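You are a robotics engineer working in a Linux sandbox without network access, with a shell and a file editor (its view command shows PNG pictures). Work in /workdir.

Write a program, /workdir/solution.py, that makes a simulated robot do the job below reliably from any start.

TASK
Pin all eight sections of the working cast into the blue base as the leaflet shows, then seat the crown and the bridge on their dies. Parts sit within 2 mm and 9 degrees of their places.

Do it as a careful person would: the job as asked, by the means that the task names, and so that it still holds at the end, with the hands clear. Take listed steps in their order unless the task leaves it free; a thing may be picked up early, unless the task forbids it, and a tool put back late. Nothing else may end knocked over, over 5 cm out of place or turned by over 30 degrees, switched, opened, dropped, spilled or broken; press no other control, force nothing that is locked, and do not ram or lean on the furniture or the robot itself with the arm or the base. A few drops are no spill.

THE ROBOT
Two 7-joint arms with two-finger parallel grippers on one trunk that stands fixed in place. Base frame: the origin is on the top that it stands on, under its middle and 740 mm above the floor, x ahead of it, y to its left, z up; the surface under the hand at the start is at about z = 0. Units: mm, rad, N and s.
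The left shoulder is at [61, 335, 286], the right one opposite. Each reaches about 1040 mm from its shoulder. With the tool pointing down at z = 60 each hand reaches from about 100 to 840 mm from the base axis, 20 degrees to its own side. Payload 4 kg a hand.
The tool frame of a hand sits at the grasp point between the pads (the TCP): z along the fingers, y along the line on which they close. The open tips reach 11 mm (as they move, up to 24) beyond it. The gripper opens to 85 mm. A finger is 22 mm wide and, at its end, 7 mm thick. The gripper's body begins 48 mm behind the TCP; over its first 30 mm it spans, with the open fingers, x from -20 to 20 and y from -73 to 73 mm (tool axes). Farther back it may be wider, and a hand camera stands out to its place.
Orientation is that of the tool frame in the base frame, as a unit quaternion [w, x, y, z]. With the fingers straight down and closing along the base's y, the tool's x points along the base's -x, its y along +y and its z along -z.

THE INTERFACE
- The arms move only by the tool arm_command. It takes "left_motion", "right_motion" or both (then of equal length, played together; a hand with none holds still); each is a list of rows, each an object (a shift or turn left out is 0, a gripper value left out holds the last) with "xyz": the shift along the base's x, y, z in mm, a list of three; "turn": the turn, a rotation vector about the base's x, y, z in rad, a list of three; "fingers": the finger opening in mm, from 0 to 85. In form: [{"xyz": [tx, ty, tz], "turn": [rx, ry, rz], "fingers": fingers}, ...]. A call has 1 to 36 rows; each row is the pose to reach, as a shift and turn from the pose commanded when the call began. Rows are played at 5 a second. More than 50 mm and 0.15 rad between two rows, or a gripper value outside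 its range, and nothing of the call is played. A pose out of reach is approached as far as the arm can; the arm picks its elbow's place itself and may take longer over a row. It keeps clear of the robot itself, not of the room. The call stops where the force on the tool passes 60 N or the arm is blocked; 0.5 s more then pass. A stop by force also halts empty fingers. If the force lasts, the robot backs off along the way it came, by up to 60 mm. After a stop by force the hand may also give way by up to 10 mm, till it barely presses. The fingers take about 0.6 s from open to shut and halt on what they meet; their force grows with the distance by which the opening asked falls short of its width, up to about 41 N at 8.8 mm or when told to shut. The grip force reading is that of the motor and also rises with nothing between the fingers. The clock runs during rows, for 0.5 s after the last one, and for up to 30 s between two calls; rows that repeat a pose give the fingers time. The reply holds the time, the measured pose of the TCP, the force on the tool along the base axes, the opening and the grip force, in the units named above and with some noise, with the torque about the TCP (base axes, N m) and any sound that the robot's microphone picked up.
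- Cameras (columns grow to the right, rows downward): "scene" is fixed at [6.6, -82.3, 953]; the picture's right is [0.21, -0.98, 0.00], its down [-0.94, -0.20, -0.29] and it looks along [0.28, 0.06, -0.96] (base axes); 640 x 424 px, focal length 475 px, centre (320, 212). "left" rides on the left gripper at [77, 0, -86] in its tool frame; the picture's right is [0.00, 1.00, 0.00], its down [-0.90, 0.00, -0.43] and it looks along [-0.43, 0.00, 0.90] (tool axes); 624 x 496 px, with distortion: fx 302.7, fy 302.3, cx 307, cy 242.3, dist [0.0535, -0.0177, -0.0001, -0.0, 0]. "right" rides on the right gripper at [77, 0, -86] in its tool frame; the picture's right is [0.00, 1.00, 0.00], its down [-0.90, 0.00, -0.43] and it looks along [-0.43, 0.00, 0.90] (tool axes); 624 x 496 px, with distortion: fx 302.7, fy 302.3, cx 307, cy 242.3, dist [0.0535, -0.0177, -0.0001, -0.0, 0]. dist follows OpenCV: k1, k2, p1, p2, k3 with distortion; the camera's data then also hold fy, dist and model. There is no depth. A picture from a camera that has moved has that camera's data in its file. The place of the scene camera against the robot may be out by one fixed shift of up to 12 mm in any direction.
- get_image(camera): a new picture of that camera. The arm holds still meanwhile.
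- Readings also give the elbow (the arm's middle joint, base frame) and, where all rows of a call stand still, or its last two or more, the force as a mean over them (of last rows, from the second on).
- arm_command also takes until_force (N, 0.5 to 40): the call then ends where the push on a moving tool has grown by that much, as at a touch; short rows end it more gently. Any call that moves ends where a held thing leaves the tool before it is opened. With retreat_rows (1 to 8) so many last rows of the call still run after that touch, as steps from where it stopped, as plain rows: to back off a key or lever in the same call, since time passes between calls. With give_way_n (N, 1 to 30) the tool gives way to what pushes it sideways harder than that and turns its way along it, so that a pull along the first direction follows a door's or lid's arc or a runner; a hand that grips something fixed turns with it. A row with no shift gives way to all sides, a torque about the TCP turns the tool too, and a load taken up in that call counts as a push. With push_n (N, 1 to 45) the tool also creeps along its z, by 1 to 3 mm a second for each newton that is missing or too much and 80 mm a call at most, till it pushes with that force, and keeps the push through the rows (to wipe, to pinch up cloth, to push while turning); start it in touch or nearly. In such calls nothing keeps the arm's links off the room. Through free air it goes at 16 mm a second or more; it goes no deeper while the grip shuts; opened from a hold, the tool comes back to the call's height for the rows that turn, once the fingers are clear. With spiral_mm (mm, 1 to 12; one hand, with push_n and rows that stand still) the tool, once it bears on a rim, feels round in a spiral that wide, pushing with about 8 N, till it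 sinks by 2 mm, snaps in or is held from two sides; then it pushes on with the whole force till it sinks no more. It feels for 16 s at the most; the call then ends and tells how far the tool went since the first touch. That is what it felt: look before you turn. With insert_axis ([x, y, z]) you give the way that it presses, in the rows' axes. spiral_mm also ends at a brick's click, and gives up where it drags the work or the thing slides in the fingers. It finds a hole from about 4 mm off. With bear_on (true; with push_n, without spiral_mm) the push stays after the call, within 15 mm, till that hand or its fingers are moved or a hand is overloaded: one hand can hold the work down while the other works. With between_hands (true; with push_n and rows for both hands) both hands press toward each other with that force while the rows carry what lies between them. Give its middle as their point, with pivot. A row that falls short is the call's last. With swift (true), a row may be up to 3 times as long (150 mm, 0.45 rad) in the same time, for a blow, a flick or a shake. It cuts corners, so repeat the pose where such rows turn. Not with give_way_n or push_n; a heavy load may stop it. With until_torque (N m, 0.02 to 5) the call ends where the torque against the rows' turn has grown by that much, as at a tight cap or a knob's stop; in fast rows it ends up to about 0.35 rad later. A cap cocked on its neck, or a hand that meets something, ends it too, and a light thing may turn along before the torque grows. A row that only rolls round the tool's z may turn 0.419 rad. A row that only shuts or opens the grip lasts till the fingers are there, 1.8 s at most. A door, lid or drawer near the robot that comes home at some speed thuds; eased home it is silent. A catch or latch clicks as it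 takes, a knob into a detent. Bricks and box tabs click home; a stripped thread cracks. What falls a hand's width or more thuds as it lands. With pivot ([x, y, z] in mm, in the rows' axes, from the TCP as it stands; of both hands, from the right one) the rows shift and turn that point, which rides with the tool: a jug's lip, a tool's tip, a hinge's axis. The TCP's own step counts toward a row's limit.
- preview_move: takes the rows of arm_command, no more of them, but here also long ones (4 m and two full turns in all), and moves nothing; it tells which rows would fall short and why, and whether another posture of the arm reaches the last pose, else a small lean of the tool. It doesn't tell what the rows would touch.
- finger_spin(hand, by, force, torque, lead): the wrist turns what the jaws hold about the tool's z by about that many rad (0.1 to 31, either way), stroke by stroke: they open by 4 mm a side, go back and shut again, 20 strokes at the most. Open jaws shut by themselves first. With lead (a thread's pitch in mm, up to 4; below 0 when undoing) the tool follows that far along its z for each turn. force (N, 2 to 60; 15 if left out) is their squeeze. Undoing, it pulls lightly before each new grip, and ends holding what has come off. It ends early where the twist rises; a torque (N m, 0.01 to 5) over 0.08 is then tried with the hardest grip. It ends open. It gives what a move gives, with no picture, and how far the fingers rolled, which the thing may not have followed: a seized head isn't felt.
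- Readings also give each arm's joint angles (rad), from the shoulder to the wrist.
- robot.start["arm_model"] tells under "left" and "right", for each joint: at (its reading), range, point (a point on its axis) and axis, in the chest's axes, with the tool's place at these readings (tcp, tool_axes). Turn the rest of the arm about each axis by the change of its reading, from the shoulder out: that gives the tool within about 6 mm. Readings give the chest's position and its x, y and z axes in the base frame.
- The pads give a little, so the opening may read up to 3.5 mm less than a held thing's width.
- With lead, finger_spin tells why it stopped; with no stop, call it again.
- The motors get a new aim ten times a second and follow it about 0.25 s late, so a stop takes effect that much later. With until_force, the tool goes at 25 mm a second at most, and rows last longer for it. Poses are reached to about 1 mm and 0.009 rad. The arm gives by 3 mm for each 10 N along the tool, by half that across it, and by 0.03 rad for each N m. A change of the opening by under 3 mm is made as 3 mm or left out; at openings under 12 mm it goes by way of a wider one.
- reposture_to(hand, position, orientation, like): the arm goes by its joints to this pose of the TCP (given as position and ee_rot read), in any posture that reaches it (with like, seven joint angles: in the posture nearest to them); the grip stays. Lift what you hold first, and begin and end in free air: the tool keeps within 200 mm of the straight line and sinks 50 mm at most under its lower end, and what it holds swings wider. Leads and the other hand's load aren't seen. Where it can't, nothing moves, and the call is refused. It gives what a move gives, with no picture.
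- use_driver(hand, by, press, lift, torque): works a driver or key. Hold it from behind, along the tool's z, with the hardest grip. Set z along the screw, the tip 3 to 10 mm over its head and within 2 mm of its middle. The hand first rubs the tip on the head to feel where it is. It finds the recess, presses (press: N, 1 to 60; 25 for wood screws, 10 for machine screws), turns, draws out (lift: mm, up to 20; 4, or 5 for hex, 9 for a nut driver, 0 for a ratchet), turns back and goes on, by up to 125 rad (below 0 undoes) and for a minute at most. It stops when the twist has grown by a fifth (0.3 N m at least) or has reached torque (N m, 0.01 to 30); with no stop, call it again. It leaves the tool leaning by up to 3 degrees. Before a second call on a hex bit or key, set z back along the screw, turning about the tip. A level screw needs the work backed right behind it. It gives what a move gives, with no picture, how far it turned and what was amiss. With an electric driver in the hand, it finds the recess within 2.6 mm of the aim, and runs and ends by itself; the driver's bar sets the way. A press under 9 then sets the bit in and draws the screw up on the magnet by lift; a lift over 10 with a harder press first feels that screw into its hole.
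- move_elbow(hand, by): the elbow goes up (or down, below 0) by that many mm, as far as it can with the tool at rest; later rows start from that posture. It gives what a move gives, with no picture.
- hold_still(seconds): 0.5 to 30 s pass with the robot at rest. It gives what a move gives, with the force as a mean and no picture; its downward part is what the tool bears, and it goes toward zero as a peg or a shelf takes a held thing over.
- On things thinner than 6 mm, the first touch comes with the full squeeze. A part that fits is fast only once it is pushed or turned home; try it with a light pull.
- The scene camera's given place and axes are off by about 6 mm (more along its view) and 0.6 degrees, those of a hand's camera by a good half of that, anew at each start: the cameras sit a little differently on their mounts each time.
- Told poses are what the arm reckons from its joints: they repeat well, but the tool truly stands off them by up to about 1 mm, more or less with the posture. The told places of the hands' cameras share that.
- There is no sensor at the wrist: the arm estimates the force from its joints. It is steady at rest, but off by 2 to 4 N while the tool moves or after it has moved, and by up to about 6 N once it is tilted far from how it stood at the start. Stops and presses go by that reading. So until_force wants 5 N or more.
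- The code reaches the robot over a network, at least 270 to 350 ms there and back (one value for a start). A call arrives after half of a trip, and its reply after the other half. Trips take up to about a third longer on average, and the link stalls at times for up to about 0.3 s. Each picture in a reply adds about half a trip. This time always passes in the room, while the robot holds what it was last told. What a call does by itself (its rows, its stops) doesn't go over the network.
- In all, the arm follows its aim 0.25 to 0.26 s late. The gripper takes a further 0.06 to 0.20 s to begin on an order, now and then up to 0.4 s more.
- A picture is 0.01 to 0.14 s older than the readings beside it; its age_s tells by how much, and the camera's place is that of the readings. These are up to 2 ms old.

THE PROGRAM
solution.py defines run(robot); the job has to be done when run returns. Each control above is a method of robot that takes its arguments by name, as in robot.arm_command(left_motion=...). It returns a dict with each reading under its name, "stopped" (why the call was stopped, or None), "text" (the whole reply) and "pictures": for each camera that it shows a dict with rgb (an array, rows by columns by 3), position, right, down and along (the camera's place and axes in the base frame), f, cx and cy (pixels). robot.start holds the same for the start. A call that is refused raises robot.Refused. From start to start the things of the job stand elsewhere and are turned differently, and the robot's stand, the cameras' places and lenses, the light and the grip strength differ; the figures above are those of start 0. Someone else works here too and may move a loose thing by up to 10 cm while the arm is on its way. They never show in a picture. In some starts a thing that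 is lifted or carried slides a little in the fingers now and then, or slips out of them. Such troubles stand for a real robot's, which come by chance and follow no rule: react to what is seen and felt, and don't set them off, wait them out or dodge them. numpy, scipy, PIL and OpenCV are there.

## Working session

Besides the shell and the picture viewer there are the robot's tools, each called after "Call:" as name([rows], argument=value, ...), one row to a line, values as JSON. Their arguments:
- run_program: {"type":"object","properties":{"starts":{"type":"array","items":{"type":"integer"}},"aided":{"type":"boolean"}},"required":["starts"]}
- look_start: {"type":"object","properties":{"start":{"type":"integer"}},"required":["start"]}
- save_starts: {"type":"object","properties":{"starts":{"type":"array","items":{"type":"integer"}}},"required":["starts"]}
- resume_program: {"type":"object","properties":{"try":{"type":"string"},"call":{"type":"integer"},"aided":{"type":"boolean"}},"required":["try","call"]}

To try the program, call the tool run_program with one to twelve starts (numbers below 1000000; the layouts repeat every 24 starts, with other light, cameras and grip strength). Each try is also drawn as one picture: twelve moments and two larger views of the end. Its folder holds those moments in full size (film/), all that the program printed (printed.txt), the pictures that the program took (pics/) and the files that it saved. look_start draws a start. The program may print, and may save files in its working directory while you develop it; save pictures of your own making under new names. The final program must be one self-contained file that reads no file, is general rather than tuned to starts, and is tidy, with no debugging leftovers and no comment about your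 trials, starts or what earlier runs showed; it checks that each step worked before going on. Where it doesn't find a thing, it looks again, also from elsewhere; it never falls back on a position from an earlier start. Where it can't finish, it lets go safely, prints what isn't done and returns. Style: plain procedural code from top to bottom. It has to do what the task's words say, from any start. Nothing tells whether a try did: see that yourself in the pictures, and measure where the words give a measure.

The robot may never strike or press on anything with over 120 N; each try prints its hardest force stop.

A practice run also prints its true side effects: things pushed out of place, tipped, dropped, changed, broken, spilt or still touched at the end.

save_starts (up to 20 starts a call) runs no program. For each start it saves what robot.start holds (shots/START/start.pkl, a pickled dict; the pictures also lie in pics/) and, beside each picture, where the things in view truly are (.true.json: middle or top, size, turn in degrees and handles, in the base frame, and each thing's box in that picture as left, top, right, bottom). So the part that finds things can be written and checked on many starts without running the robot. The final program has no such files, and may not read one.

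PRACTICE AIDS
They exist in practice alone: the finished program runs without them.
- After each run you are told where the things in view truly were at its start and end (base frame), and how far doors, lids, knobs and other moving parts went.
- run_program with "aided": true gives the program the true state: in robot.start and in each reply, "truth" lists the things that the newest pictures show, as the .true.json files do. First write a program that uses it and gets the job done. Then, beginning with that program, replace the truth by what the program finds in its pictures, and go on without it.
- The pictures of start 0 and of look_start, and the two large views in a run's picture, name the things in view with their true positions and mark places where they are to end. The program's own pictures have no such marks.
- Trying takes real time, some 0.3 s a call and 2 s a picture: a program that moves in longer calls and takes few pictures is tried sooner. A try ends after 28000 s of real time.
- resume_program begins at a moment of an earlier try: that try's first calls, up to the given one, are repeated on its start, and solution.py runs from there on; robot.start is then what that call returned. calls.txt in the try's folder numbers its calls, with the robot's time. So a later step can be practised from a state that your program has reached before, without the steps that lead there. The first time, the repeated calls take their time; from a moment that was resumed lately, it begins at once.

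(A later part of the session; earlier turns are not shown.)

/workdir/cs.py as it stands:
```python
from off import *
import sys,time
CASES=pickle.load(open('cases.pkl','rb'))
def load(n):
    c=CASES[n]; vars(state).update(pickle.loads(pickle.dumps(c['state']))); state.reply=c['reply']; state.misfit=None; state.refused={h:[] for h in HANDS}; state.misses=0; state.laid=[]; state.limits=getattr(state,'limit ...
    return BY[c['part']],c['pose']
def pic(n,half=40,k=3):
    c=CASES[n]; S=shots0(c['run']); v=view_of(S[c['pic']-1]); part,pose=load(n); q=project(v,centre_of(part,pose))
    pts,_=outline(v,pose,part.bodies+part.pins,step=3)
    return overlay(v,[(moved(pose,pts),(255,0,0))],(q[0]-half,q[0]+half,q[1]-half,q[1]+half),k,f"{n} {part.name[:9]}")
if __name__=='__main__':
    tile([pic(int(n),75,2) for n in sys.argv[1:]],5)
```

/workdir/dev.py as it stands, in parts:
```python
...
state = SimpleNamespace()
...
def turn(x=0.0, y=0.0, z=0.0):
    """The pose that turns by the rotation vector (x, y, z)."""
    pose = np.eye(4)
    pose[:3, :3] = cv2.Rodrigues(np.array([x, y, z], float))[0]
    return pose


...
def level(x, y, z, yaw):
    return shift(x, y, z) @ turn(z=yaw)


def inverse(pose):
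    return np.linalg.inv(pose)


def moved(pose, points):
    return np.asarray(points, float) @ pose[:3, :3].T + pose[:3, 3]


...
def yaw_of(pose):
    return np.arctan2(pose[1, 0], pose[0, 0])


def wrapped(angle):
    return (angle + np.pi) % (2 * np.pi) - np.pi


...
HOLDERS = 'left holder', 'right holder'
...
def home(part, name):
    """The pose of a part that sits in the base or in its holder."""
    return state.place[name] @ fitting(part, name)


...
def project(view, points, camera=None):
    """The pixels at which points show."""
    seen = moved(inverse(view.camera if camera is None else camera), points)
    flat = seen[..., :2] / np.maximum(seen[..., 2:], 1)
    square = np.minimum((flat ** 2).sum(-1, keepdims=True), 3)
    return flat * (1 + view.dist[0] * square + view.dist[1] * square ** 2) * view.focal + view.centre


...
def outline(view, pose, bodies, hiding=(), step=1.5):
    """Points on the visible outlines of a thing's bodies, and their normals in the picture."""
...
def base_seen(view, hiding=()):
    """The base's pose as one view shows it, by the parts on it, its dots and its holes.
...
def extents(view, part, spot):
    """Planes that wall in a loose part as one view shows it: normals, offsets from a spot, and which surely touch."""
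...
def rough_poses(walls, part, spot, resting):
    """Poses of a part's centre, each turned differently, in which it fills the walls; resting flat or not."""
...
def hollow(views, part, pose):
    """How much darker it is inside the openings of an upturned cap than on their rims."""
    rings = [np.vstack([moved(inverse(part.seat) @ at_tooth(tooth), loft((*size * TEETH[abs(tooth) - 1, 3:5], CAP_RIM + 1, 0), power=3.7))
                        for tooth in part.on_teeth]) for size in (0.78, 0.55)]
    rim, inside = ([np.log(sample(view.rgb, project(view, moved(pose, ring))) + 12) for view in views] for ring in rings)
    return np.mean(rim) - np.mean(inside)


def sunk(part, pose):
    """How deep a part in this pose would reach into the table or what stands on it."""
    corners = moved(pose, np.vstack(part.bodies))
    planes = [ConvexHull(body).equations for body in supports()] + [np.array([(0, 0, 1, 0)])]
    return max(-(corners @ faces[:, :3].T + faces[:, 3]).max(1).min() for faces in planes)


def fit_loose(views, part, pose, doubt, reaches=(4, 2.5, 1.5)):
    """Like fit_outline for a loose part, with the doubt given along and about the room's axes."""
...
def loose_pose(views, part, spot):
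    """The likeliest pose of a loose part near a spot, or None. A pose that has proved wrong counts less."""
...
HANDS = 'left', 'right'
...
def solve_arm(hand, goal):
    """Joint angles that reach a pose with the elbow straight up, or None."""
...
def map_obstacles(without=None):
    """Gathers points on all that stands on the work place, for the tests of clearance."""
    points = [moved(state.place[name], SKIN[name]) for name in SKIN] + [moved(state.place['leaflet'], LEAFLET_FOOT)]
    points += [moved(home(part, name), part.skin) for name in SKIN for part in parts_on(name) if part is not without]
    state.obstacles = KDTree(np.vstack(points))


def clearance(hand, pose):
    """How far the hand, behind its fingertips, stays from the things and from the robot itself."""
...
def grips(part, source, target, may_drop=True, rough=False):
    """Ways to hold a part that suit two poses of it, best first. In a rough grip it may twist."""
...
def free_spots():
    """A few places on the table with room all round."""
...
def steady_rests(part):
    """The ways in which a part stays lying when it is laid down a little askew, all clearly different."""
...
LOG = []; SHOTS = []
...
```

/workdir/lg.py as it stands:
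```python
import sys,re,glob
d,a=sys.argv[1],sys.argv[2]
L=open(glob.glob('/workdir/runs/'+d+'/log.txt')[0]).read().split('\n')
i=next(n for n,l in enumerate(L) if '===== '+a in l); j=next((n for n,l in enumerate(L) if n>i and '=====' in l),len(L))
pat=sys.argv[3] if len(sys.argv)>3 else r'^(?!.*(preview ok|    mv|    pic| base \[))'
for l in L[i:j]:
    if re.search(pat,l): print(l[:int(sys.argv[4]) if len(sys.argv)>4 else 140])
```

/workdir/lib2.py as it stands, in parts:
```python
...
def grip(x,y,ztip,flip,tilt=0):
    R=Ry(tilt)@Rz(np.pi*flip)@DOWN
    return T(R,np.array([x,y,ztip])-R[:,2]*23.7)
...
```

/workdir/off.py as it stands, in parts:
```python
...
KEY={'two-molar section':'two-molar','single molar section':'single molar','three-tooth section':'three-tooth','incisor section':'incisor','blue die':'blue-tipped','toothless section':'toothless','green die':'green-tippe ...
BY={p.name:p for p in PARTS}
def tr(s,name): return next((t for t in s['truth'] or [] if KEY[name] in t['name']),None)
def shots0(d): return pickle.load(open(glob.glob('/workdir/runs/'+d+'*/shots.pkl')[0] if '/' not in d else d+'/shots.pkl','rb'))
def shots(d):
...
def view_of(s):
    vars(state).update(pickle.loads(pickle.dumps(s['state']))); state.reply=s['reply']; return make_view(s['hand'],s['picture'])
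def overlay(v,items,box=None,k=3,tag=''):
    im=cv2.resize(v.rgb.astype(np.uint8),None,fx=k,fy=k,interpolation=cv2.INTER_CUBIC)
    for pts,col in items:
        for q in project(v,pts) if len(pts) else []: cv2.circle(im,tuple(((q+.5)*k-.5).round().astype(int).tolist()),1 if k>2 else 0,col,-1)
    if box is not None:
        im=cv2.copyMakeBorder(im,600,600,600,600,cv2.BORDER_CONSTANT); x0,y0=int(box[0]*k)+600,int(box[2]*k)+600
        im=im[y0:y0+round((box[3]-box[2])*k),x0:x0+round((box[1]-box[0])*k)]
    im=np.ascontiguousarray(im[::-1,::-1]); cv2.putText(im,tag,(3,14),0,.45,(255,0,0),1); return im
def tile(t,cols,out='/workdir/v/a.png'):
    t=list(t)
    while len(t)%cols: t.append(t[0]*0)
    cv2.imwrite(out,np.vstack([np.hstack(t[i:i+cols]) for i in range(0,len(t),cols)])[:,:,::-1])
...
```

View /workdir/v/a.png

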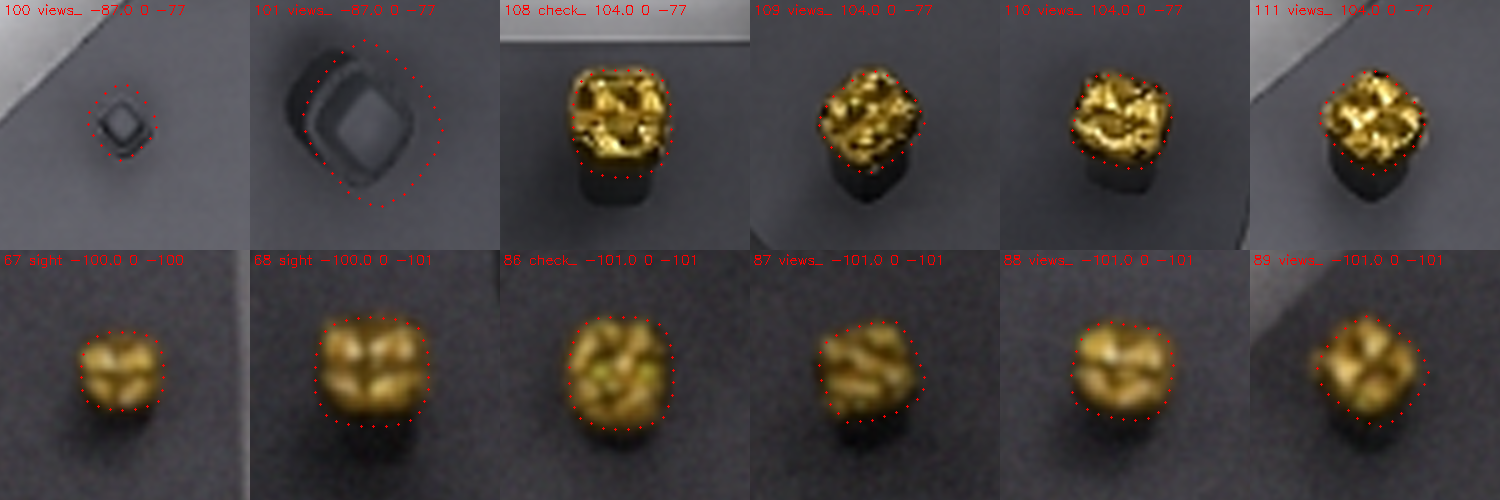

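```bash
cd /workdir && export OMP_NUM_THREADS=1; python lg.py 030_start52 two-molar 'RELAY|plan|LOOSE' 200 | head -12; python lg.py 030_start53 crown 'RELAY|plan|preview l|preview r|refused|LOOSE' 260 | tail -42 | head -14;  python lg.py 030_start59 bridge 'RELAY|plan|LOOSE|LEFT|NOT|LOST' 200 | head -30
```

```text
 150.0 plan 0.82 right [ 0.  0. -1.] [ 0.01  0.03 25.95] 14.7 0.0
 276.2 LOOSE 0.62 (array([ 313.2, -241.9,   11.6]), 90, -74)
 276.2 RELAY 20.48 (array([ 229., -300.,   11.]), array([-1., -0.,  0.])) [6.29 6.36  inf 5.23  inf]
 276.2 plan 2.19 left [0.99 0.   0.1 ] [-14.89   0.02   3.13] 14.7 0.0
 440.8 LOOSE 0.56 (array([ 238.4, -299.9,   11.2]), 90, 98)
 440.8 RELAY 18.55 (array([ 232., -308.,   11.]), array([-1., -0.,  0.])) [5.69 6.96  inf 5.83  inf]
 440.8 plan 0.86 left [ 1.    0.   -0.03] [-14.75   0.02   5.22] 14.7 0.0
 565.4 LOOSE 0.52 (array([ 238.8, -300.4,   11.3]), 89, 58)
 565.4 RELAY 18.51 (array([ 240., -311.,   11.]), array([-1., -0.,  0.])) [5.69 6.96  inf 5.83  inf]
 565.4 plan 0.82 left [ 1.    0.   -0.03] [-14.38   0.02   5.2 ] 14.7 0.0
 684.8 LOOSE 0.47 (array([ 238.6, -299.7,   11.4]), 90, -9)
 684.8 RELAY 12.43 (array([ 189., -460.,   11.]), array([ 1., -0.,  0.])) [5.69 6.96  inf 5.83  inf]
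2418.9 plan 5.01 right [ 0.97 -0.    0.24] [-22.     0.01  21.42] 11.7 0.0
2418.9 preview right hand would fall short: row 6, 7 (row 6: joint 1, 6, 7 at its end (1 is at the shoulder); short by 1.0 mm and 0.663 rad; another posture of the arm reaches the last pose)
2464.3 preview right hand would fall short: row 6, 7 (row 6: joint 6, 7 at its end (1 is at the shoulder); short by 1.0 mm and 0.524 rad; another posture of the arm reaches the last pose)
2508.6 preview right hand would fall short: row 6, 7 (row 6: joint 6, 7 at its end (1 is at the shoulder); short by 1.0 mm and 0.559 rad; another posture of the arm reaches the last pose)
2553.6 plan 6.05 right [ 0.99 -0.02  0.1 ] [-22.96   1.87  22.26] 11.6 0.0
2553.6 preview right hand would fall short: row 6, 7 (row 6: joint 1, 6, 7 at its end (1 is at the shoulder); short by 1.0 mm and 0.663 rad; another posture of the arm reaches the last pose)
2598.9 preview right hand would fall short: row 6, 7 (row 6: joint 6, 7 at its end (1 is at the shoulder); short by 1.0 mm and 0.524 rad; another posture of the arm reaches the last pose)
2643.5 preview right hand would fall short: row 6, 7 (row 6: joint 6, 7 at its end (1 is at the shoulder); short by 1.0 mm and 0.559 rad; another posture of the arm reaches the last pose)
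2688.2 plan 6.28 right [ 0.99 -0.02  0.1 ] [-22.9   -1.68  23.62] 11.8 0.0
2688.2 preview right hand would fall short: row 6, 7 (row 6: joint 1, 6, 7 at its end (1 is at the shoulder); short by 1.0 mm and 0.663 rad; another posture of the arm reaches the last pose)
2733.9 preview right hand would fall short: row 6, 7 (row 6: joint 6, 7 at its end (1 is at the shoulder); short by 1.0 mm and 0.524 rad; another posture of the arm reaches the last pose)
2778.3 preview right hand would fall short: row 6, 7 (row 6: joint 6, 7 at its end (1 is at the shoulder); short by 1.0 mm and 0.559 rad; another posture of the arm reaches the last pose)
2823.4 RELAY 8.25 (array([ 420., -398.,   -0.]), array([-1. ,  0. ,  0.3])) [ inf 2.21 4.31 4.09  inf 7.44]
2823.4 plan 6.66 right [ 0.99 -0.02  0.1 ] [-22.96   1.87  22.26] 11.6 0.0
1162.6 plan 3.96 right [-0.28 -0.01 -0.96] [ 7.36 -0.01 40.86] 12.0 0.0
1225.2 LOST [ 268.  -197.9    0. ]
1293.1 LOOSE 0.43 (array([ 355.7, -235.2,    5.6]), 120, 122)
1293.1 RELAY 21.44 (array([ 427., -473.,    9.]), array([ 0.1,  1. , -0.2])) [2.58  inf 5.96  inf]
1293.1 plan 5.84 right [ 0.03 -0.79  0.62] [-0.14 22.24 10.9 ] 27.6 0.0
1429.0 LOOSE 0.5 (array([ 442.5, -459. ,    4. ]), 179, -50)
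1429.0 RELAY 21.78 (array([ 440., -459.,   23.]), array([-0., -0., -1.])) [2.58  inf 5.96  inf]
1429.0 plan 2.81 right [-0.07 -0.    1.  ] [ 3.2  -0.19 -3.39] 12.0 0.0
1563.0 LOOSE 0.44 (array([ 439.1, -461.4,    5.4]), 81, -135)
1563.0 RELAY 20.85 (array([ 440., -441.,    9.]), array([ 0.1,  1. , -0.2])) [2.58  inf 5.96  inf]
1563.0 plan 5.24 right [-0.06 -0.99  0.13] [ 2.25 20.8  22.12] 27.9 0.0
1707.6 LOOSE 0.53 (array([ 440.6, -459. ,    4.1]), 179, 2)
1707.6 RELAY 21.75 (array([ 440., -459.,   23.]), array([-0., -0., -1.])) [2.58  inf 5.96  inf]
1707.6 plan 2.79 right [0.07 0.01 1.  ] [ 3.99 -0.61 -3.  ] 11.7 0.0
1838.8 LOOSE 0.46 (array([ 441. , -460.5,    5.6]), 80, -94)
1838.8 plan 7.05 right [-0.02  0.53 -0.85] [  1.61 -17.96  31.84] 28.0 0.0
1948.2 LOOSE 0.46 (array([ 502.8, -414. ,    4. ]), 179, -120)
1948.2 RELAY 21.78 (array([ 441., -460.,   23.]), array([-0., -0., -1.])) [2.58  inf 5.96  inf]
1948.2 plan 2.82 right [-0.07 -0.    1.  ] [ 3.21 -0.19 -3.51] 12.0 0.0
2067.4 LOOSE 0.43 (array([ 439.8, -459.6,    4. ]), 180, -176)
2067.4 RELAY 21.77 (array([ 440., -461.,   23.]), array([-0., -0., -1.])) [2.58  inf 5.96  inf]
2067.4 plan 2.84 right [0.07 0.   1.  ] [ 0.17 -0.32 -3.18] 12.0 0.0
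2199.3 LOOSE 0.44 (array([ 439.2, -460.2,    5.6]), 81, 43)
2199.3 plan 6.56 right [-0.04  0.83 -0.56] [  1.72 -20.47  27.21] 28.0 0.6666666666666665
2252.2 LEFT bridge [-0.  0.] 6.4 [ 0.35 -0.62  6.32]
2264.1 LEFT bridge [0.6 0. ] 6.7 [0.47 0.26 6.98]
2275.8 LEFT bridge [-0.6  0. ] 6.7 [-0.51  0.17  6.63]
2288.1 LEFT bridge [0 0] 6.3 [-0.13 -0.39  6.46]
2300.1 LEFT bridge [1.4 0. ] 6.0 [-0.16 -0.75  6.08]
2312.2 LEFT bridge [-1.4  0. ] 6.1 [-0.49  0.09  6.21]
```

```bash
cd /workdir && export OMP_NUM_THREADS=1; python lg.py 030_start62 'toothless' . 150 | grep -v -E 'preview ok|base \[' | sed -n '/LEFT/,$p' | grep -v '    mv' | cut -c1-140 | head -40; python - <<'E'
from off import *
S=shots0('030_start62'); last=None
for n,s in enumerate(S):
    t=[(x['name'][:12],x['centre'],x['yaw']) for x in s['truth'] or [] if 'bridge' in x['name'] or 'red-t' in x['name']]
    if len(t)==2 and t!=last: print(n,s['by'],s['part'],t); last=t
E
```

```text
2292.8 LEFT toothless section [-0.  0.] 6.9 [-0.26  0.5   6.96]
2298.9     pic 156
2298.9 locate right holder [-0.21 -0.19  1.33] -0.03 0.66 0.07
2298.9 sitting toothless section 1 [0.27 0.11 0.24 0.08 0.05]
2305.4     pic 157
2311.8     pic 158
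2319.8     pic 159
2319.8 sitting toothless section 4 [0.09 0.13 0.19 0.1  0.05]
2319.8 NOT SEATED
2319.8 preview left hand would fall short: row 8, 9, 10, 11, 12 (row 8: joint 7 at its end (1 is at the shoulder); short by 1.0 mm and 1.745
2341.7     pic 160
2348.1     pic 161
2356.8     pic 162
2356.8 spot [ 224.3  -298.41   24.31] 0.49
2356.8 preview left hand would fall short: row 8, 9, 10, 11, 12 (row 8: joint 7 at its end (1 is at the shoulder); short by 1.0 mm and 1.868
2380.1     pic 163
2386.5     pic 164
2394.8     pic 165
2394.8 LOOSE 0.52 (array([ 223.5, -297.7,   27.3]), 4, 78)
2394.8 sitting toothless section 3 [0.02 0.05 0.17 0.14 0.04]
2394.8 plan 2.29 left [-0.14 -0.   -0.99] [ 4.9   0.06 28.38] 14.7 2.8000000000000003
2407.7     pic 166
2407.7 refit [ 0.92 -0.2   0.02] 0.73
2414.0     pic 167
2414.0 refit [0.13 0.22 0.05] 0.73
2428.9     pic 168
2428.9 held [0.01 0.   0.  ] [-0.   -0.08  0.11] 0.64 0.9
2430.9     pic 169
2439.3 LEFT toothless section [0.45 0.  ] 3.0 [-0.33 -0.21  3.  ]
2445.1     pic 170
2445.1 sitting toothless section 1 [0.84 0.32 0.33 0.3  0.3 ]
0 survey None [('zirconia bri', [217.0, -253.0, 32.0], -126.0), ('red-tipped d', [244.0, -298.0, 23.0], -126.0)]
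11 sight None [('zirconia bri', [253.0, -253.0, 32.0], -121.0), ('red-tipped d', [283.0, -296.0, 23.0], -122.0)]
14 views_from None [('zirconia bri', [253.0, -253.0, 32.0], -123.0), ('red-tipped d', [283.0, -296.0, 23.0], -122.0)]
138 views_from None [('zirconia bri', [253.0, -254.0, 32.0], -123.0), ('red-tipped d', [283.0, -296.0, 23.0], -122.0)]
168 show_held toothless section [('zirconia bri', [281.0, -273.0, 22.0], 177.0), ('red-tipped d', [265.0, -317.0, 23.0], 137.0)]
```

```bash
cd /workdir && export OMP_NUM_THREADS=1; python lg.py 030_start62 'toothless' . 170 | grep -v -E 'preview ok|base \[' | awk '$1>2283 && $1<2299 || $1>2410 && $1<2430' | cut -c1-170; python lg.py 030_start62 'red die' 'locate|plan|HAUL|RELAY' 120 | head -8; python - <<'E'
from off import *
S=shots0('030_start59'); last=None
for n,s in enumerate(S):
    t=tr(s,'bridge')
    if t and t!=last and n>90: print(n,s['by'],t['centre'],t['yaw'],t['tilt'],end=' | '); last=t
E
```

```text
2283.1     mv l [ 236.7 -279.3   80.2] [-0.3 -0.   0.3] F [1.2, -3.0, 1.3] gap 14.8 20.8  
2283.1     pic 154
2283.1 held [ 0.19 -0.04  0.  ] [ 0.14  0.03 -0.24] 0.66 0.52
2283.1 locate right holder [-0.91  0.83  1.25] 0.07 0.66 0.1
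2285.2     mv l [ 238.1 -278.7   67.1] [ 0.   0.4 -0.1] F [-2.3, 0.4, 1.5] gap 14.8 20.0  
2285.2     pic 155
2285.2 locate right holder [-0.15 -0.29  0.83] 0.02 0.6 0.2
2287.0     mv l [ 238.  -278.6   64. ] [0.1 0.2 0.2] F [0.8, -0.4, 0.3] gap 14.8 20.6  
2292.8     mv l [ 238.4 -278.7   43.7] [0.5 0.1 8.9] F [-0.4, -1.7, 3.7] gap 14.8 20.2 TOUCH 
2292.8 LEFT toothless section [-0.  0.] 6.9 [-0.26  0.5   6.96]
2294.5     mv l [ 238.3 -278.5   43.7] [ 0.4  0.3 -0. ] F [0.2, -2.7, 2.5] gap 16.8 0.2  
2295.7     mv l [ 238.2 -278.5   43.7] [ 0.3  0.3 -0. ] F [0.1, -2.6, 2.5] gap 20.8 0.1  
2297.3     mv l [ 251.3 -256.9   74.9] [-0.2 -0.   0.6] F [-1.2, -1.1, -1.3] gap 20.8 0.0  
2298.9     mv l [ 251.4 -256.6   74.3] [-0.   0.3 -0.2] F [-2.0, -1.2, -0.8] gap 70.5 0.0  
2298.9     pic 156
2298.9 locate right holder [-0.21 -0.19  1.33] -0.03 0.66 0.07
2298.9 sitting toothless section 1 [0.27 0.11 0.24 0.08 0.05]
2410.8     mv l [ 222.8 -289.2  143.3] [ 0.2 -0.1  0. ] F [-0.3, -0.4, 2.3] gap 23.1 0.1  
2414.0     mv l [ 222.5 -288.6   84.1] [-0.1  0.5 -0.3] F [0.5, -3.1, 2.3] gap 23.1 0.2  
2414.0     pic 167
2414.0 refit [0.13 0.22 0.05] 0.73
2415.7     mv l [ 222.6 -289.2   79.6] [-0.4  0.2  0.1] F [0.8, -2.3, 2.3] gap 23.1 0.1  
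2417.9     mv l [ 223.9 -293.4   48.6] [-0.1 -0.2 -0.2] F [0.5, -0.7, 2.6] gap 23.1 0.1  
2419.1     mv l [ 224.1 -293.4   48.6] [ 0.1 -0.2 -0.2] F [0.4, -0.6, 2.4] gap 17.2 0.1  
2420.3     mv l [ 224.  -293.4   48.9] [-0.  -0.2  0.1] F [0.1, -0.5, 2.9] gap 15.2 20.5  
2422.8     mv l [ 223.4 -290.5   89.7] [ 0.2 -0.4  0.1] F [2.0, -1.8, -1.9] gap 14.8 19.0  
2427.4     mv l [ 195.6 -180.   134.4] [ 0.5 -0.2 -0.1] F [2.0, -3.0, 0.5] gap 14.8 19.1  
2428.9     mv l [ 183.1 -142.4  133.9] [-0.2  0.8 -0.6] F [1.3, -2.5, 0.6] gap 14.8 18.8  
2428.9     pic 168
2428.9 held [0.01 0.   0.  ] [-0.   -0.08  0.11] 0.64 0.9
2935.0 plan 1.88 left [ 0.  0. -1.] [-1.52  0.12 28.09] 14.8 5.6000000000000005
2940.8 locate right holder [27.59 -4.74  0.  ] 5.56 0.12 0.27
2943.7 locate right holder [27.64 -5.39  0.  ] 5.33 0.18 0.37
2946.3 plan 1.88 left [ 0.  0. -1.] [-1.52  0.12 28.09] 14.8 5.6000000000000005
2949.4 locate right holder [31.22 -4.09  0.  ] 6.55 0.12 0.24
2952.4 locate right holder [26.75 -5.22  0.  ] 5.39 0.15 0.36
2954.8 plan 1.88 left [ 0.  0. -1.] [-1.52  0.12 28.09] 14.8 5.6000000000000005
2973.0 locate right holder [-0.62 -0.78  0.  ] -0.93 0.1 0.08
91 views_from [357.0, -236.0, 4.0] -61.0 176 | 99 views_from [443.0, -459.0, 4.0] -50.0 176 | 107 views_from [440.0, -460.0, 4.0] -132.0 176 | 115 views_from [441.0, -459.0, 4.0] 0.0 176 | 123 views_from [441.0, -460.0, 4.0] -90.0 176 | 130 grasp [503.0, -414.0, 4.0] -122.0 176 | 139 views_from [441.0, -460.0, 4.0] -177.0 176 | 147 views_from [440.0, -461.0, 4.0] 47.0 176 | 155 show_held [215.0, -419.0, 75.0] -4.0 100 | 156 insert [214.0, -421.0, 62.0] -4.0 96 | 157 show_held [215.0, -420.0, 76.0] -4.0 97 | 158 insert [214.0, -419.0, 62.0] -4.0 97 | 159 show_held [214.0, -420.0, 76.0] -4.0 97 | 160 insert [214.0, -420.0,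 62.0] -5.0 97 | 161 show_held [215.0, -419.0, 76.0] -5.0 97 | 162 insert [215.0, -420.0, 62.0] -5.0 97 | 163 show_held [214.0, -420.0, 76.0] -5.0 97 | 164 insert [214.0, -420.0, 63.0] -6.0 97 | 165 show_held [215.0, -420.0, 77.0] -5.0 97 | 166 insert [215.0, -420.0, 62.0] -6.0 97 | 167 show_held [214.0, -419.0, 76.0] -5.0 97 | 168 insert [214.0, -420.0, 63.0] -6.0 96 | 169 show_held [215.0, -419.0, 76.0] -6.0 97 | 170 insert [215.0, -420.0, 62.0] -6.0 97 | 171 views_from [441.0, -460.0, 4.0] 48.0 176 | 179 views_from [440.0, -460.0, 4.0] -43.0 176 | 187 views_from [441.0, -461.0, 4.0] 2.0 176 | 
```

```bash
cd /workdir && export OMP_NUM_THREADS=1; cat > t47.py <<'E'
from off import *
import sys,re
# finder's heading against the truth, for every LOOSE line
for d in sorted(glob.glob('runs/'+sys.argv[1]+'*')):
    L=open(d+'/log.txt').read().split('\n'); S=pickle.load(open(d+'/shots.pkl','rb')); pic=0; part=None; o=''
    for l in L:
        w=l[7:].strip()
        if w.startswith('====='): part=BY.get(w[6:])
        elif w.startswith('pic'): pic=int(w.split()[1])
        elif w.startswith('LOOSE') and part and 'False' not in w:
            tl,yw=[int(x) for x in re.findall(r'-?\d+',w.split(']')[-1])]
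            t=next((t for s in S[pic::-1][:3] for t in s['truth'] or [] if KEY[part.name] in t['name']),None)
            if t: o+=f" {part.name[:5]}#{pic} {tl}/{t['tilt']},{np.degrees(wrapped(np.radians(yw-t['yaw']))):.0f};"
    print(d[-2:],o)
E
python t47.py 030; python - <<'E'
from off import *
S=shots0('030_start62')
for n in (3,149,154,155,156,163,166,168,170): t=tr(S[n],'toothless section'); print(n,t and (t['centre'],t['yaw'],t['tilt']),round(np.degrees(yaw_of(S[n]['state']['place']['right holder']))) if n>4 else '')
E
```

```text
52  two-m#21 90/90,128; two-m#29 90/90,131; two-m#37 89/90,45; two-m#45 90/90,-67; two-m#53 90/90,-165; two-m#61 91/90,-180; two-m#69 90/90,113; two-m#77 90/90,-50; two-m#85 91/90,-130; two-m#93 91/90,-125; two-m#101 91/90,-101;
53  blue #36 2/0,-1; crown#72 91/90,-2; crown#80 96/90,-180; crown#88 96/90,179; crown#96 96/90,-1; crown#104 96/90,-179; crown#112 97/90,1; crown#120 97/90,-4; crown#128 96/90,2; crown#136 96/90,79;
54  singl#29 3/0,179; blue #52 5/0,0; tooth#65 90/90,-5; tooth#73 90/90,4; tooth#81 90/90,4; tooth#89 90/90,-3; tooth#97 90/90,-4; tooth#105 91/90,9; tooth#113 91/90,11; tooth#121 91/90,-10; green#139 110/109,-1;
55  tooth#49 90/90,1; tooth#57 89/90,17; bridg#90 0/0,1; crown#103 0/0,-178; crown#117 76/0,-90; crown#124 76/0,-91; crown#132 0/0,2;
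56  two-m#16 99/97,0; two-m#24 100/97,179; two-m#38 0/1,0; singl#50 90/90,-94;
57  two-m#24 178/180,-179; two-m#32 97/97,-1; two-m#40 98/97,0; three#58 104/104,2; three#66 105/104,-1; incis#82 106/109,0; tooth#105 108/121,0;
58  singl#26 99/97,179; singl#34 99/97,-180; singl#48 2/2,-1; green#81 102/101,-6; green#89 89/90,-7; green#97 90/90,-4;
59  two-m#21 2/0,-180; tooth#54 90/90,0; green#72 2/0,0; bridg#96 120/176,-177; bridg#104 179/176,0; bridg#112 81/176,-3; bridg#120 179/176,2; bridg#128 80/176,-4; bridg#136 179/176,2; bridg#144 180/176,1; bridg#152 81/176,-4; bridg#176 180/176,1; bridg#184 179/176,0; bridg#192 180/176,2;
60  singl#21 90/90,105;
61  singl#26 90/90,-162; singl#34 89/90,113; singl#50 2/3,1; crown#113 0/0,-2;
62  two-m#19 98/97,-180; two-m#39 1/2,-1; singl#55 1/0,-2; three#67 90/90,-3; three#75 90/90,-2; three#83 105/104,-1; three#91 105/104,-1; blue #109 90/90,-1; blue #117 90/90,-2; blue #125 90/90,-2; tooth#143 90/90,-4; tooth#151 90/90,-1; tooth#165 4/4,5; green#178 90/90,-5; green#186 90/90,-2; green#194 91/90,15;
63  crown#74 0/0,-173; crown#81 0/0,0; crown#95 77/0,-96; crown#109 0/0,-179; crown#117 0/0,-180;
3 ([187.0, -295.0, 20.0], -126.0, 0) 
149 ([341.0, 166.0, 4.0], 177.0, 90) -122
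154 ([226.0, -297.0, 63.0], 65.0, 2) -122
155 ([227.0, -297.0, 51.0], 65.0, 2) -122
156 ([226.0, -297.0, 21.0], 73.0, 4) -122
163 ([226.0, -297.0, 21.0], 73.0, 4) -122
166 ([226.0, -297.0, 21.0], 73.0, 4) -122
168 ([180.0, -140.0, 106.0], -20.0, 4) -122
170 ([192.0, -177.0, 64.0], -20.0, 0) -122
```

```bash
cd /workdir && export OMP_NUM_THREADS=1; cat > t48.py <<'E'
from cs import *
part,src=load(int(sys.argv[1])); map_obstacles()
print('base',state.place['base'][:2,3].round(),[ (n,state.place[n][:2,3].round(),round(np.degrees(yaw_of(state.place[n])))) for n in HOLDERS],state.camera_fix.keys(),free_spots())
for lying in steady_rests(part):
    p=level(*free_spots()[0],0)@lying
    print('rest',lying[2,:3].round(2))
    for name in 'base',part.holder:
        t=home(part,name); H=grips(part,p,t); o=''
        for h in H[:8]:
            ln=[round(np.degrees(np.arccos(-(q@h.grip)[2,2]))) for q in (p,t)]
            o+=f' {ln[0]}/{ln[1]}:'
            for hand in HANDS:
                for f in 0,np.pi:
                    g=t@h.grip@turn(z=f); j=solve_arm(hand,g); lim=state.limits[hand]
                    o+='c' if clearance(hand,g)<=0 else 'r' if j is None else str(1+np.minimum(j-lim[:,0],lim[:,1]-j).argmin()) if np.minimum(j-lim[:,0],lim[:,1]-j).min()<.015 else '+'
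        print('   ',name,len(H),o)
E
python t48.py 31; python t48.py 71
```

```text
base [ 250. -174.] [('left holder', array([  92., -136.]), -42), ('right holder', array([ 335., -394.]), -10)] dict_keys(['left', 'right']) [array([280., 280.,   0.]), array([ 240., -300.,    0.]), array([ 200., -460.,    0.])]
rest [-0.    0.99 -0.14]
    base 5  42/56:+7++ 58/40:++++ 50/48:++++ 66/32:++++ 34/64:++7+
    right holder 5  42/56:cccc 58/40:cccc 50/48:cccc 66/32:+c+c 34/64:cccc
rest [-0.   -0.99 -0.14]
    base 5  42/56:rr++ 50/48:rr++ 58/40:rr++ 34/64:crc+ 66/32:rr++
    right holder 5  42/56:cccc 50/48:cccc 58/40:rr++ 66/32:rr++ 34/64:cccc
rest [-1. -0.  0.]
    base 6  50/40:cccc 58/32:ccrr 42/48:cccc 34/56:cccc 66/24:++44 26/64:cccc
    right holder 6  50/40:cccc 58/32:++44 42/48:cccc 66/24:++44 34/56:cccc 26/64:cccc
rest [ 1.   -0.03  0.  ]
    base 6  50/40:cccc 58/32:cccc 42/48:cccc 34/56:cccc 66/24:cccc 26/64:cccc
    right holder 6  50/40:rr7+ 58/32:rr7+ 42/48:cccc 34/56:rc7c 66/24:rr7+ 26/64:rc7c
rest [-0.  0. -1.]
    base 0 
    right holder 0 
base [ 250. -175.] [('left holder', array([122., -92.]), -12), ('right holder', array([ 270., -406.]), -11)] dict_keys(['left', 'right']) [array([ 440., -460.,    0.]), array([ 300., -300.,    0.]), array([280., 360.,   0.])]
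rest [0. 0. 1.]
    base 17  0/0:++7+ 8/8:++7+ 8/8:++74 16/16:++7+ 24/24:++7+ 16/16:++44 32/32:++7+ 24/24:++44
    right holder 34  0/0:rr44 8/8:rr44 8/8:rr44 0/0:rr44 16/16:rr++ 24/24:rr++ 16/16:ccc4 8/8:++44
rest [-0.01 -0.   -1.  ]
    base 0 
    right holder 0 
rest [ 0.07 -0.98  0.17]
    base 0 
    right holder 7  40/40:rr+7 48/32:rr++ 56/24:rr++ 32/48:rr+7 24/56:rr+7 16/64:crc7 64/16:rr44
rest [ 0.05  0.98 -0.17]
    base 0 
    right holder 1  60/40:++44
```

```bash
cd /workdir && export OMP_NUM_THREADS=1; cat > t49.py <<'E'
from off import *
import sys
T=[]
for run,n in [a.split(':') for a in sys.argv[2:]]:
    n=int(n); S=shots0(run); sh=[s for s in S[n-2:n+1] if s['by']=='views_from']; views=[view_of(s) for s in sh]; part=BY[sys.argv[1]]
    for v in views: v.camera=state.place['base']@inverse(base_seen(v))@v.camera
    t=next(tr(s,part.name) for s in sh if tr(s,part.name)); spot=np.array(t['centre'])
    walls=[np.concatenate(l) for l in zip(*[extents(v,part,spot) for v in views])]; R=[]
    for resting in True,False:
        doubt=(2,2,.3,.04,.04,.1) if resting else (2,2,2,.15,.15,.15)
        for rough in rough_poses(walls,part,spot,resting):
            pose,sc=fit_loose(views,part,rough@inverse(part.centre),doubt); h=hollow(views,part,pose) if pose[2,2]<-.8 else None
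            R.append((sc-.12*(not resting)-.1*max(sunk(part,pose)-1,0),resting,round(np.degrees(np.arccos(pose[2,2]))),round(np.degrees(wrapped(yaw_of(pose)-np.radians(t['yaw'])))),h,pose))
    R.sort(key=lambda r:-r[0]); up=[r for r in R if r[2]>150][:2]
    print(n,t['tilt'],[(round(float(r[0]),2),int(r[1]),r[2],r[3],r[4] and round(float(r[4]),2)) for r in R[:3]+up])
    for v in views[:3]:
        q=project(v,spot); items=[(moved(r[5],outline(v,r[5],part.bodies,step=3)[0]),c) for r,c in ((R[0],(255,0,0)),((up or R)[0],(0,0,255)))]
        T.append(overlay(v,items,(q[0]-35,q[0]+35,q[1]-35,q[1]+35),3.5,str(n)))
tile(T,6)
E
python t49.py bridge 030_start59:96 030_start59:112 030_start59:128 030_start59:152 030_start59:104 030_start59:120
```

```text
96 176 [(0.43, 1, 120, -177, None), (0.41, 1, 120, -9, None), (0.4, 1, 82, -5, None), (0.4, 1, 180, 7, 0.03), (0.33, 1, 179, 179, 0.05)]
112 176 [(0.43, 1, 81, -3, None), (0.43, 1, 120, -9, None), (0.42, 1, 121, 172, None), (0.38, 1, 179, 8, 0.07), (0.37, 1, 179, 174, 0.12)]
128 176 [(0.46, 1, 120, -6, None), (0.46, 1, 81, 0, None), (0.45, 1, 80, -4, None), (0.43, 1, 179, -4, 0.16), (0.29, 1, 179, 173, 0.07)]
152 176 [(0.44, 1, 121, 3, None), (0.4, 1, 81, -2, None), (0.39, 1, 120, -176, None), (0.35, 1, 179, -5, 0.09), (0.33, 1, 179, 173, 0.08)]
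104 176 [(0.45, 1, 179, 0, 0.21), (0.44, 1, 81, -7, None), (0.43, 1, 81, -4, None), (0.45, 1, 179, 0, 0.21), (0.37, 1, 179, 169, 0.14)]
120 176 [(0.48, 1, 179, 2, 0.2), (0.45, 1, 81, -2, None), (0.43, 1, 96, 0, None), (0.48, 1, 179, 2, 0.2), (0.35, 0, 162, 0, 0.16)]
```

View /workdir/v/a.png

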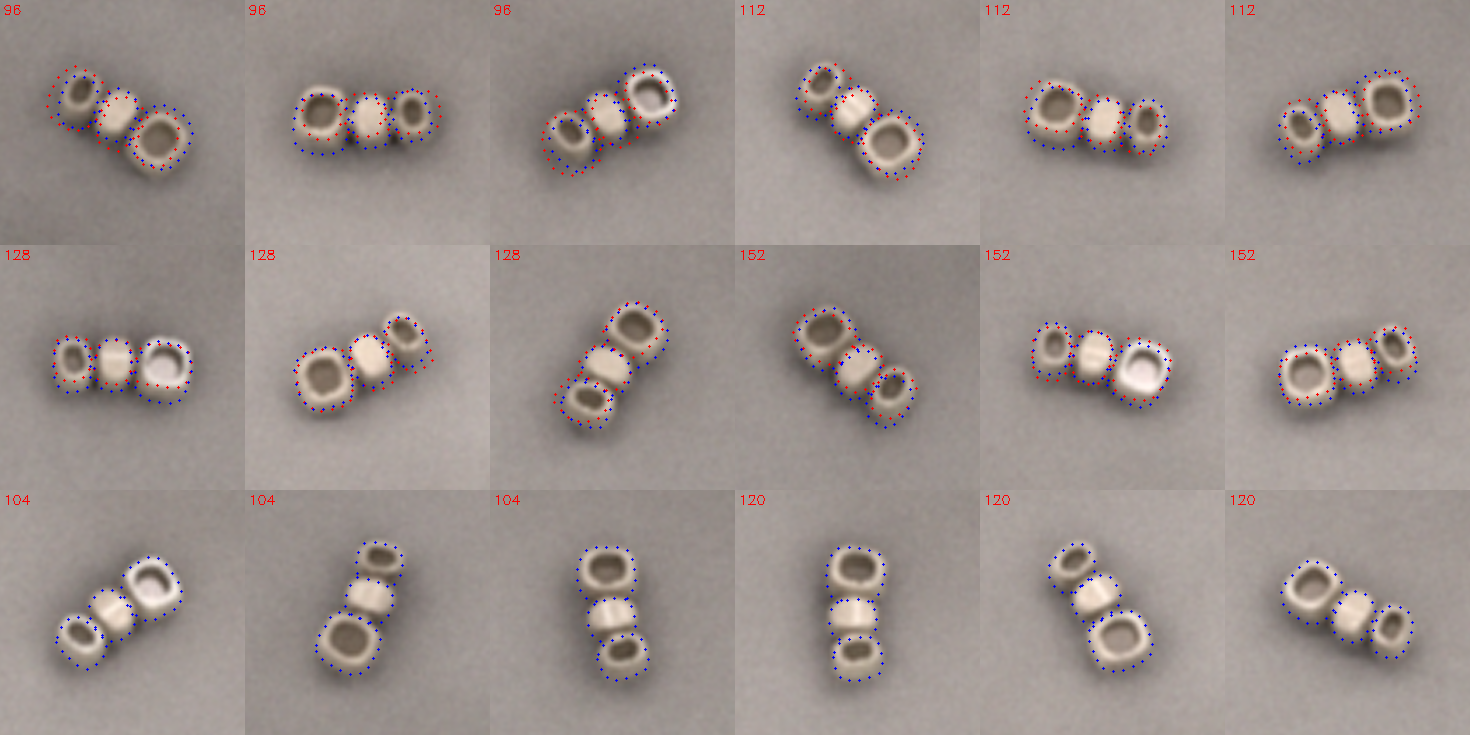

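```bash
cd /workdir && export OMP_NUM_THREADS=1; cat > t50.py <<'E'
"""Loose finder on all recorded cap falls."""
from off import *
import sys,re,os
def events(d,kinds):
    L=open(d+'/log.txt').read().split('\n'); pic=0; part=None; out=[]
    for l in L:
        w=l[7:].strip()
        if w.startswith('====='): part=BY.get(w[6:])
        elif w.startswith('pic'): pic=int(w.split()[1])
        elif w.startswith('LOOSE') and part and part.kind in kinds and 'False' not in w: out.append((d,part.name,pic))
    return out
def job(e):
    d,name,n=e; S=shots0(d); sh=[s for s in S[n-2:n+1] if s['by']=='views_from']; part=BY[name]
    t=next((tr(s,name) for s in sh if tr(s,name)),None)
    if not t or 'mount' not in sh[0]['state']: return ''
    try:
        views=[view_of(s) for s in sh]; state.misfit=None; state.last=None
        for v in views: v.camera=state.place['base']@inverse(base_seen(v))@v.camera
        pose=loose_pose(views,part,np.array(t['centre']))
    except Exception as x: return f'{d[5:]} {x!r}'
    if pose is None: return f"{d[5:8]}/{d[14:]}#{n}{name[0]} none/{t['tilt']}"
    tl=np.degrees(np.arccos(pose[2,2])); bad=abs(tl-t['tilt'])>12
    return f"{d[5:8]}/{d[14:]}#{n}{name[0]} {tl:.0f}/{t['tilt']},{np.degrees(wrapped(yaw_of(pose)-np.radians(t['yaw']))):.0f},{LOG[-1].split()[2]}"+'!!'*int(bad)
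if __name__=='__main__':
    import multiprocessing as mp
    E=[e for d in sorted(glob.glob('runs/02[3-9]*')+glob.glob('runs/03*')) if os.path.exists(d+'/log.txt') for e in events(d,sys.argv[1:])]
    R=[r for r in mp.Pool(2).map(job,E,1) if r]; print('; '.join(R)); print(len(R),sum('!!' in r for r in R))
E
time python t50.py cap
```

```text
027/18#235c 180/180,179,0.79; 027/18#243c 180/180,179,0.85; 027/19#165c 180/180,-1,0.82; 027/8#129c 180/180,1,0.81; 030/53#72c 89/90,0,0.59; 030/53#80c 96/90,179,0.53; 030/53#88c 96/90,-4,0.71; 030/53#96c 96/90,-1,0.76; 030/53#104c 95/90,-75,0.78; 030/53#112c 96/90,180,0.68; 030/53#120c 97/90,-4,0.62; 030/53#128c 96/90,1,0.73; 030/53#136c 96/90,79,0.62; 030/55#90b 1/0,1,0.49; 030/55#103c 0/0,2,0.8; 030/55#117c 76/0,-90,0.53!!; 030/55#124c 76/0,-92,0.55!!; 030/55#132c 0/0,2,0.75; 030/59#96b 120/176,-177,0.43!!; 030/59#104b 179/176,0,0.51; 030/59#112b 81/176,-3,0.43!!; 030/59#120b 179/176,2,0.53; 030/59#128b 120/176,-6,0.46!!; 030/59#136b 179/176,2,0.44; 030/59#144b 180/176,1,0.44; 030/59#152b 121/176,3,0.44!!; 030/59#176b 179/176,1,0.48; 030/59#184b 179/176,-0,0.47; 030/59#192b 180/176,2,0.47; 030/61#113c 0/0,-2,0.9; 030/63#74c 0/0,-2,0.65; 030/63#81c 0/0,179,0.69; 030/63#95c 77/0,-96,0.51!!; 030/63#109c 0/0,-179,0.64; 030/63#117c 0/0,0,0.82
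35 7
real	1m16.652s
user	2m21.266s
sys	0m5.285s
```

```bash
cd /workdir && export OMP_NUM_THREADS=1; ls exp; cat exp/fall*.py | head -50; head -30 falls.py; python - <<'E'
import pickle
F=pickle.load(open('/workdir/falls.pkl','rb')); print(type(F),len(F)); f=F[0] if isinstance(F,list) else next(iter(F.values())); print(type(f), f.keys() if isinstance(f,dict) else [type(x) for x in f])
E
```

```text
begin.py
drag.py
drop.py
mast.py
probe.py
resume.py
seated.py
slip.py
views.py
from off import *
def load_falls():
    F=[]
    for d in ('018_start0','018_start32','018_start20','018_start39'):
        A=shots(d); cur=None; gone=[]
        for s in A:
            if not s.get('tag'): continue
            st=s['state']; name=s['tag'][1]
            if 'where' not in st:
                st['where']={p.name:(None if p.name in st['taken'] else p.holder) for p in PARTS}
                for n in HOLDERS: st['place'][n]=at_height(st['place'][n],0)
            if s['tag'][0]=='far': cur=dict(d=d,name=name,far=s,near=[],truth=tr(s,name)); F.append(cur)
            else: cur['near'].append(s); cur['truth']=tr(s,name) or cur['truth']
    return [f for f in F if f['truth'] and f['near']]
if __name__=='__main__':
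    F=load_falls(); pickle.dump(F,open('falls.pkl','wb')); T=[]
    for k,f in enumerate(F):
        t=f['truth']; print(k,f['d'][9:],f['name'],t['centre'],t['tilt'],t['yaw'],t['foot_top_z'],len(f['near']))
        for s in f['near'][:3:2]:
            v=view_of(s); c=project(v,t['centre']); T.append(overlay(v,[],(c[0]-45,c[0]+45,c[1]-45,c[1]+45),2,f"{k} {f['name'][:6]}"))
    tile(T,10)
<class 'list'> 27
<class 'dict'> dict_keys(['d', 'name', 'far', 'near', 'truth'])cat: 'exp/fall*.py': No such file or directory
```

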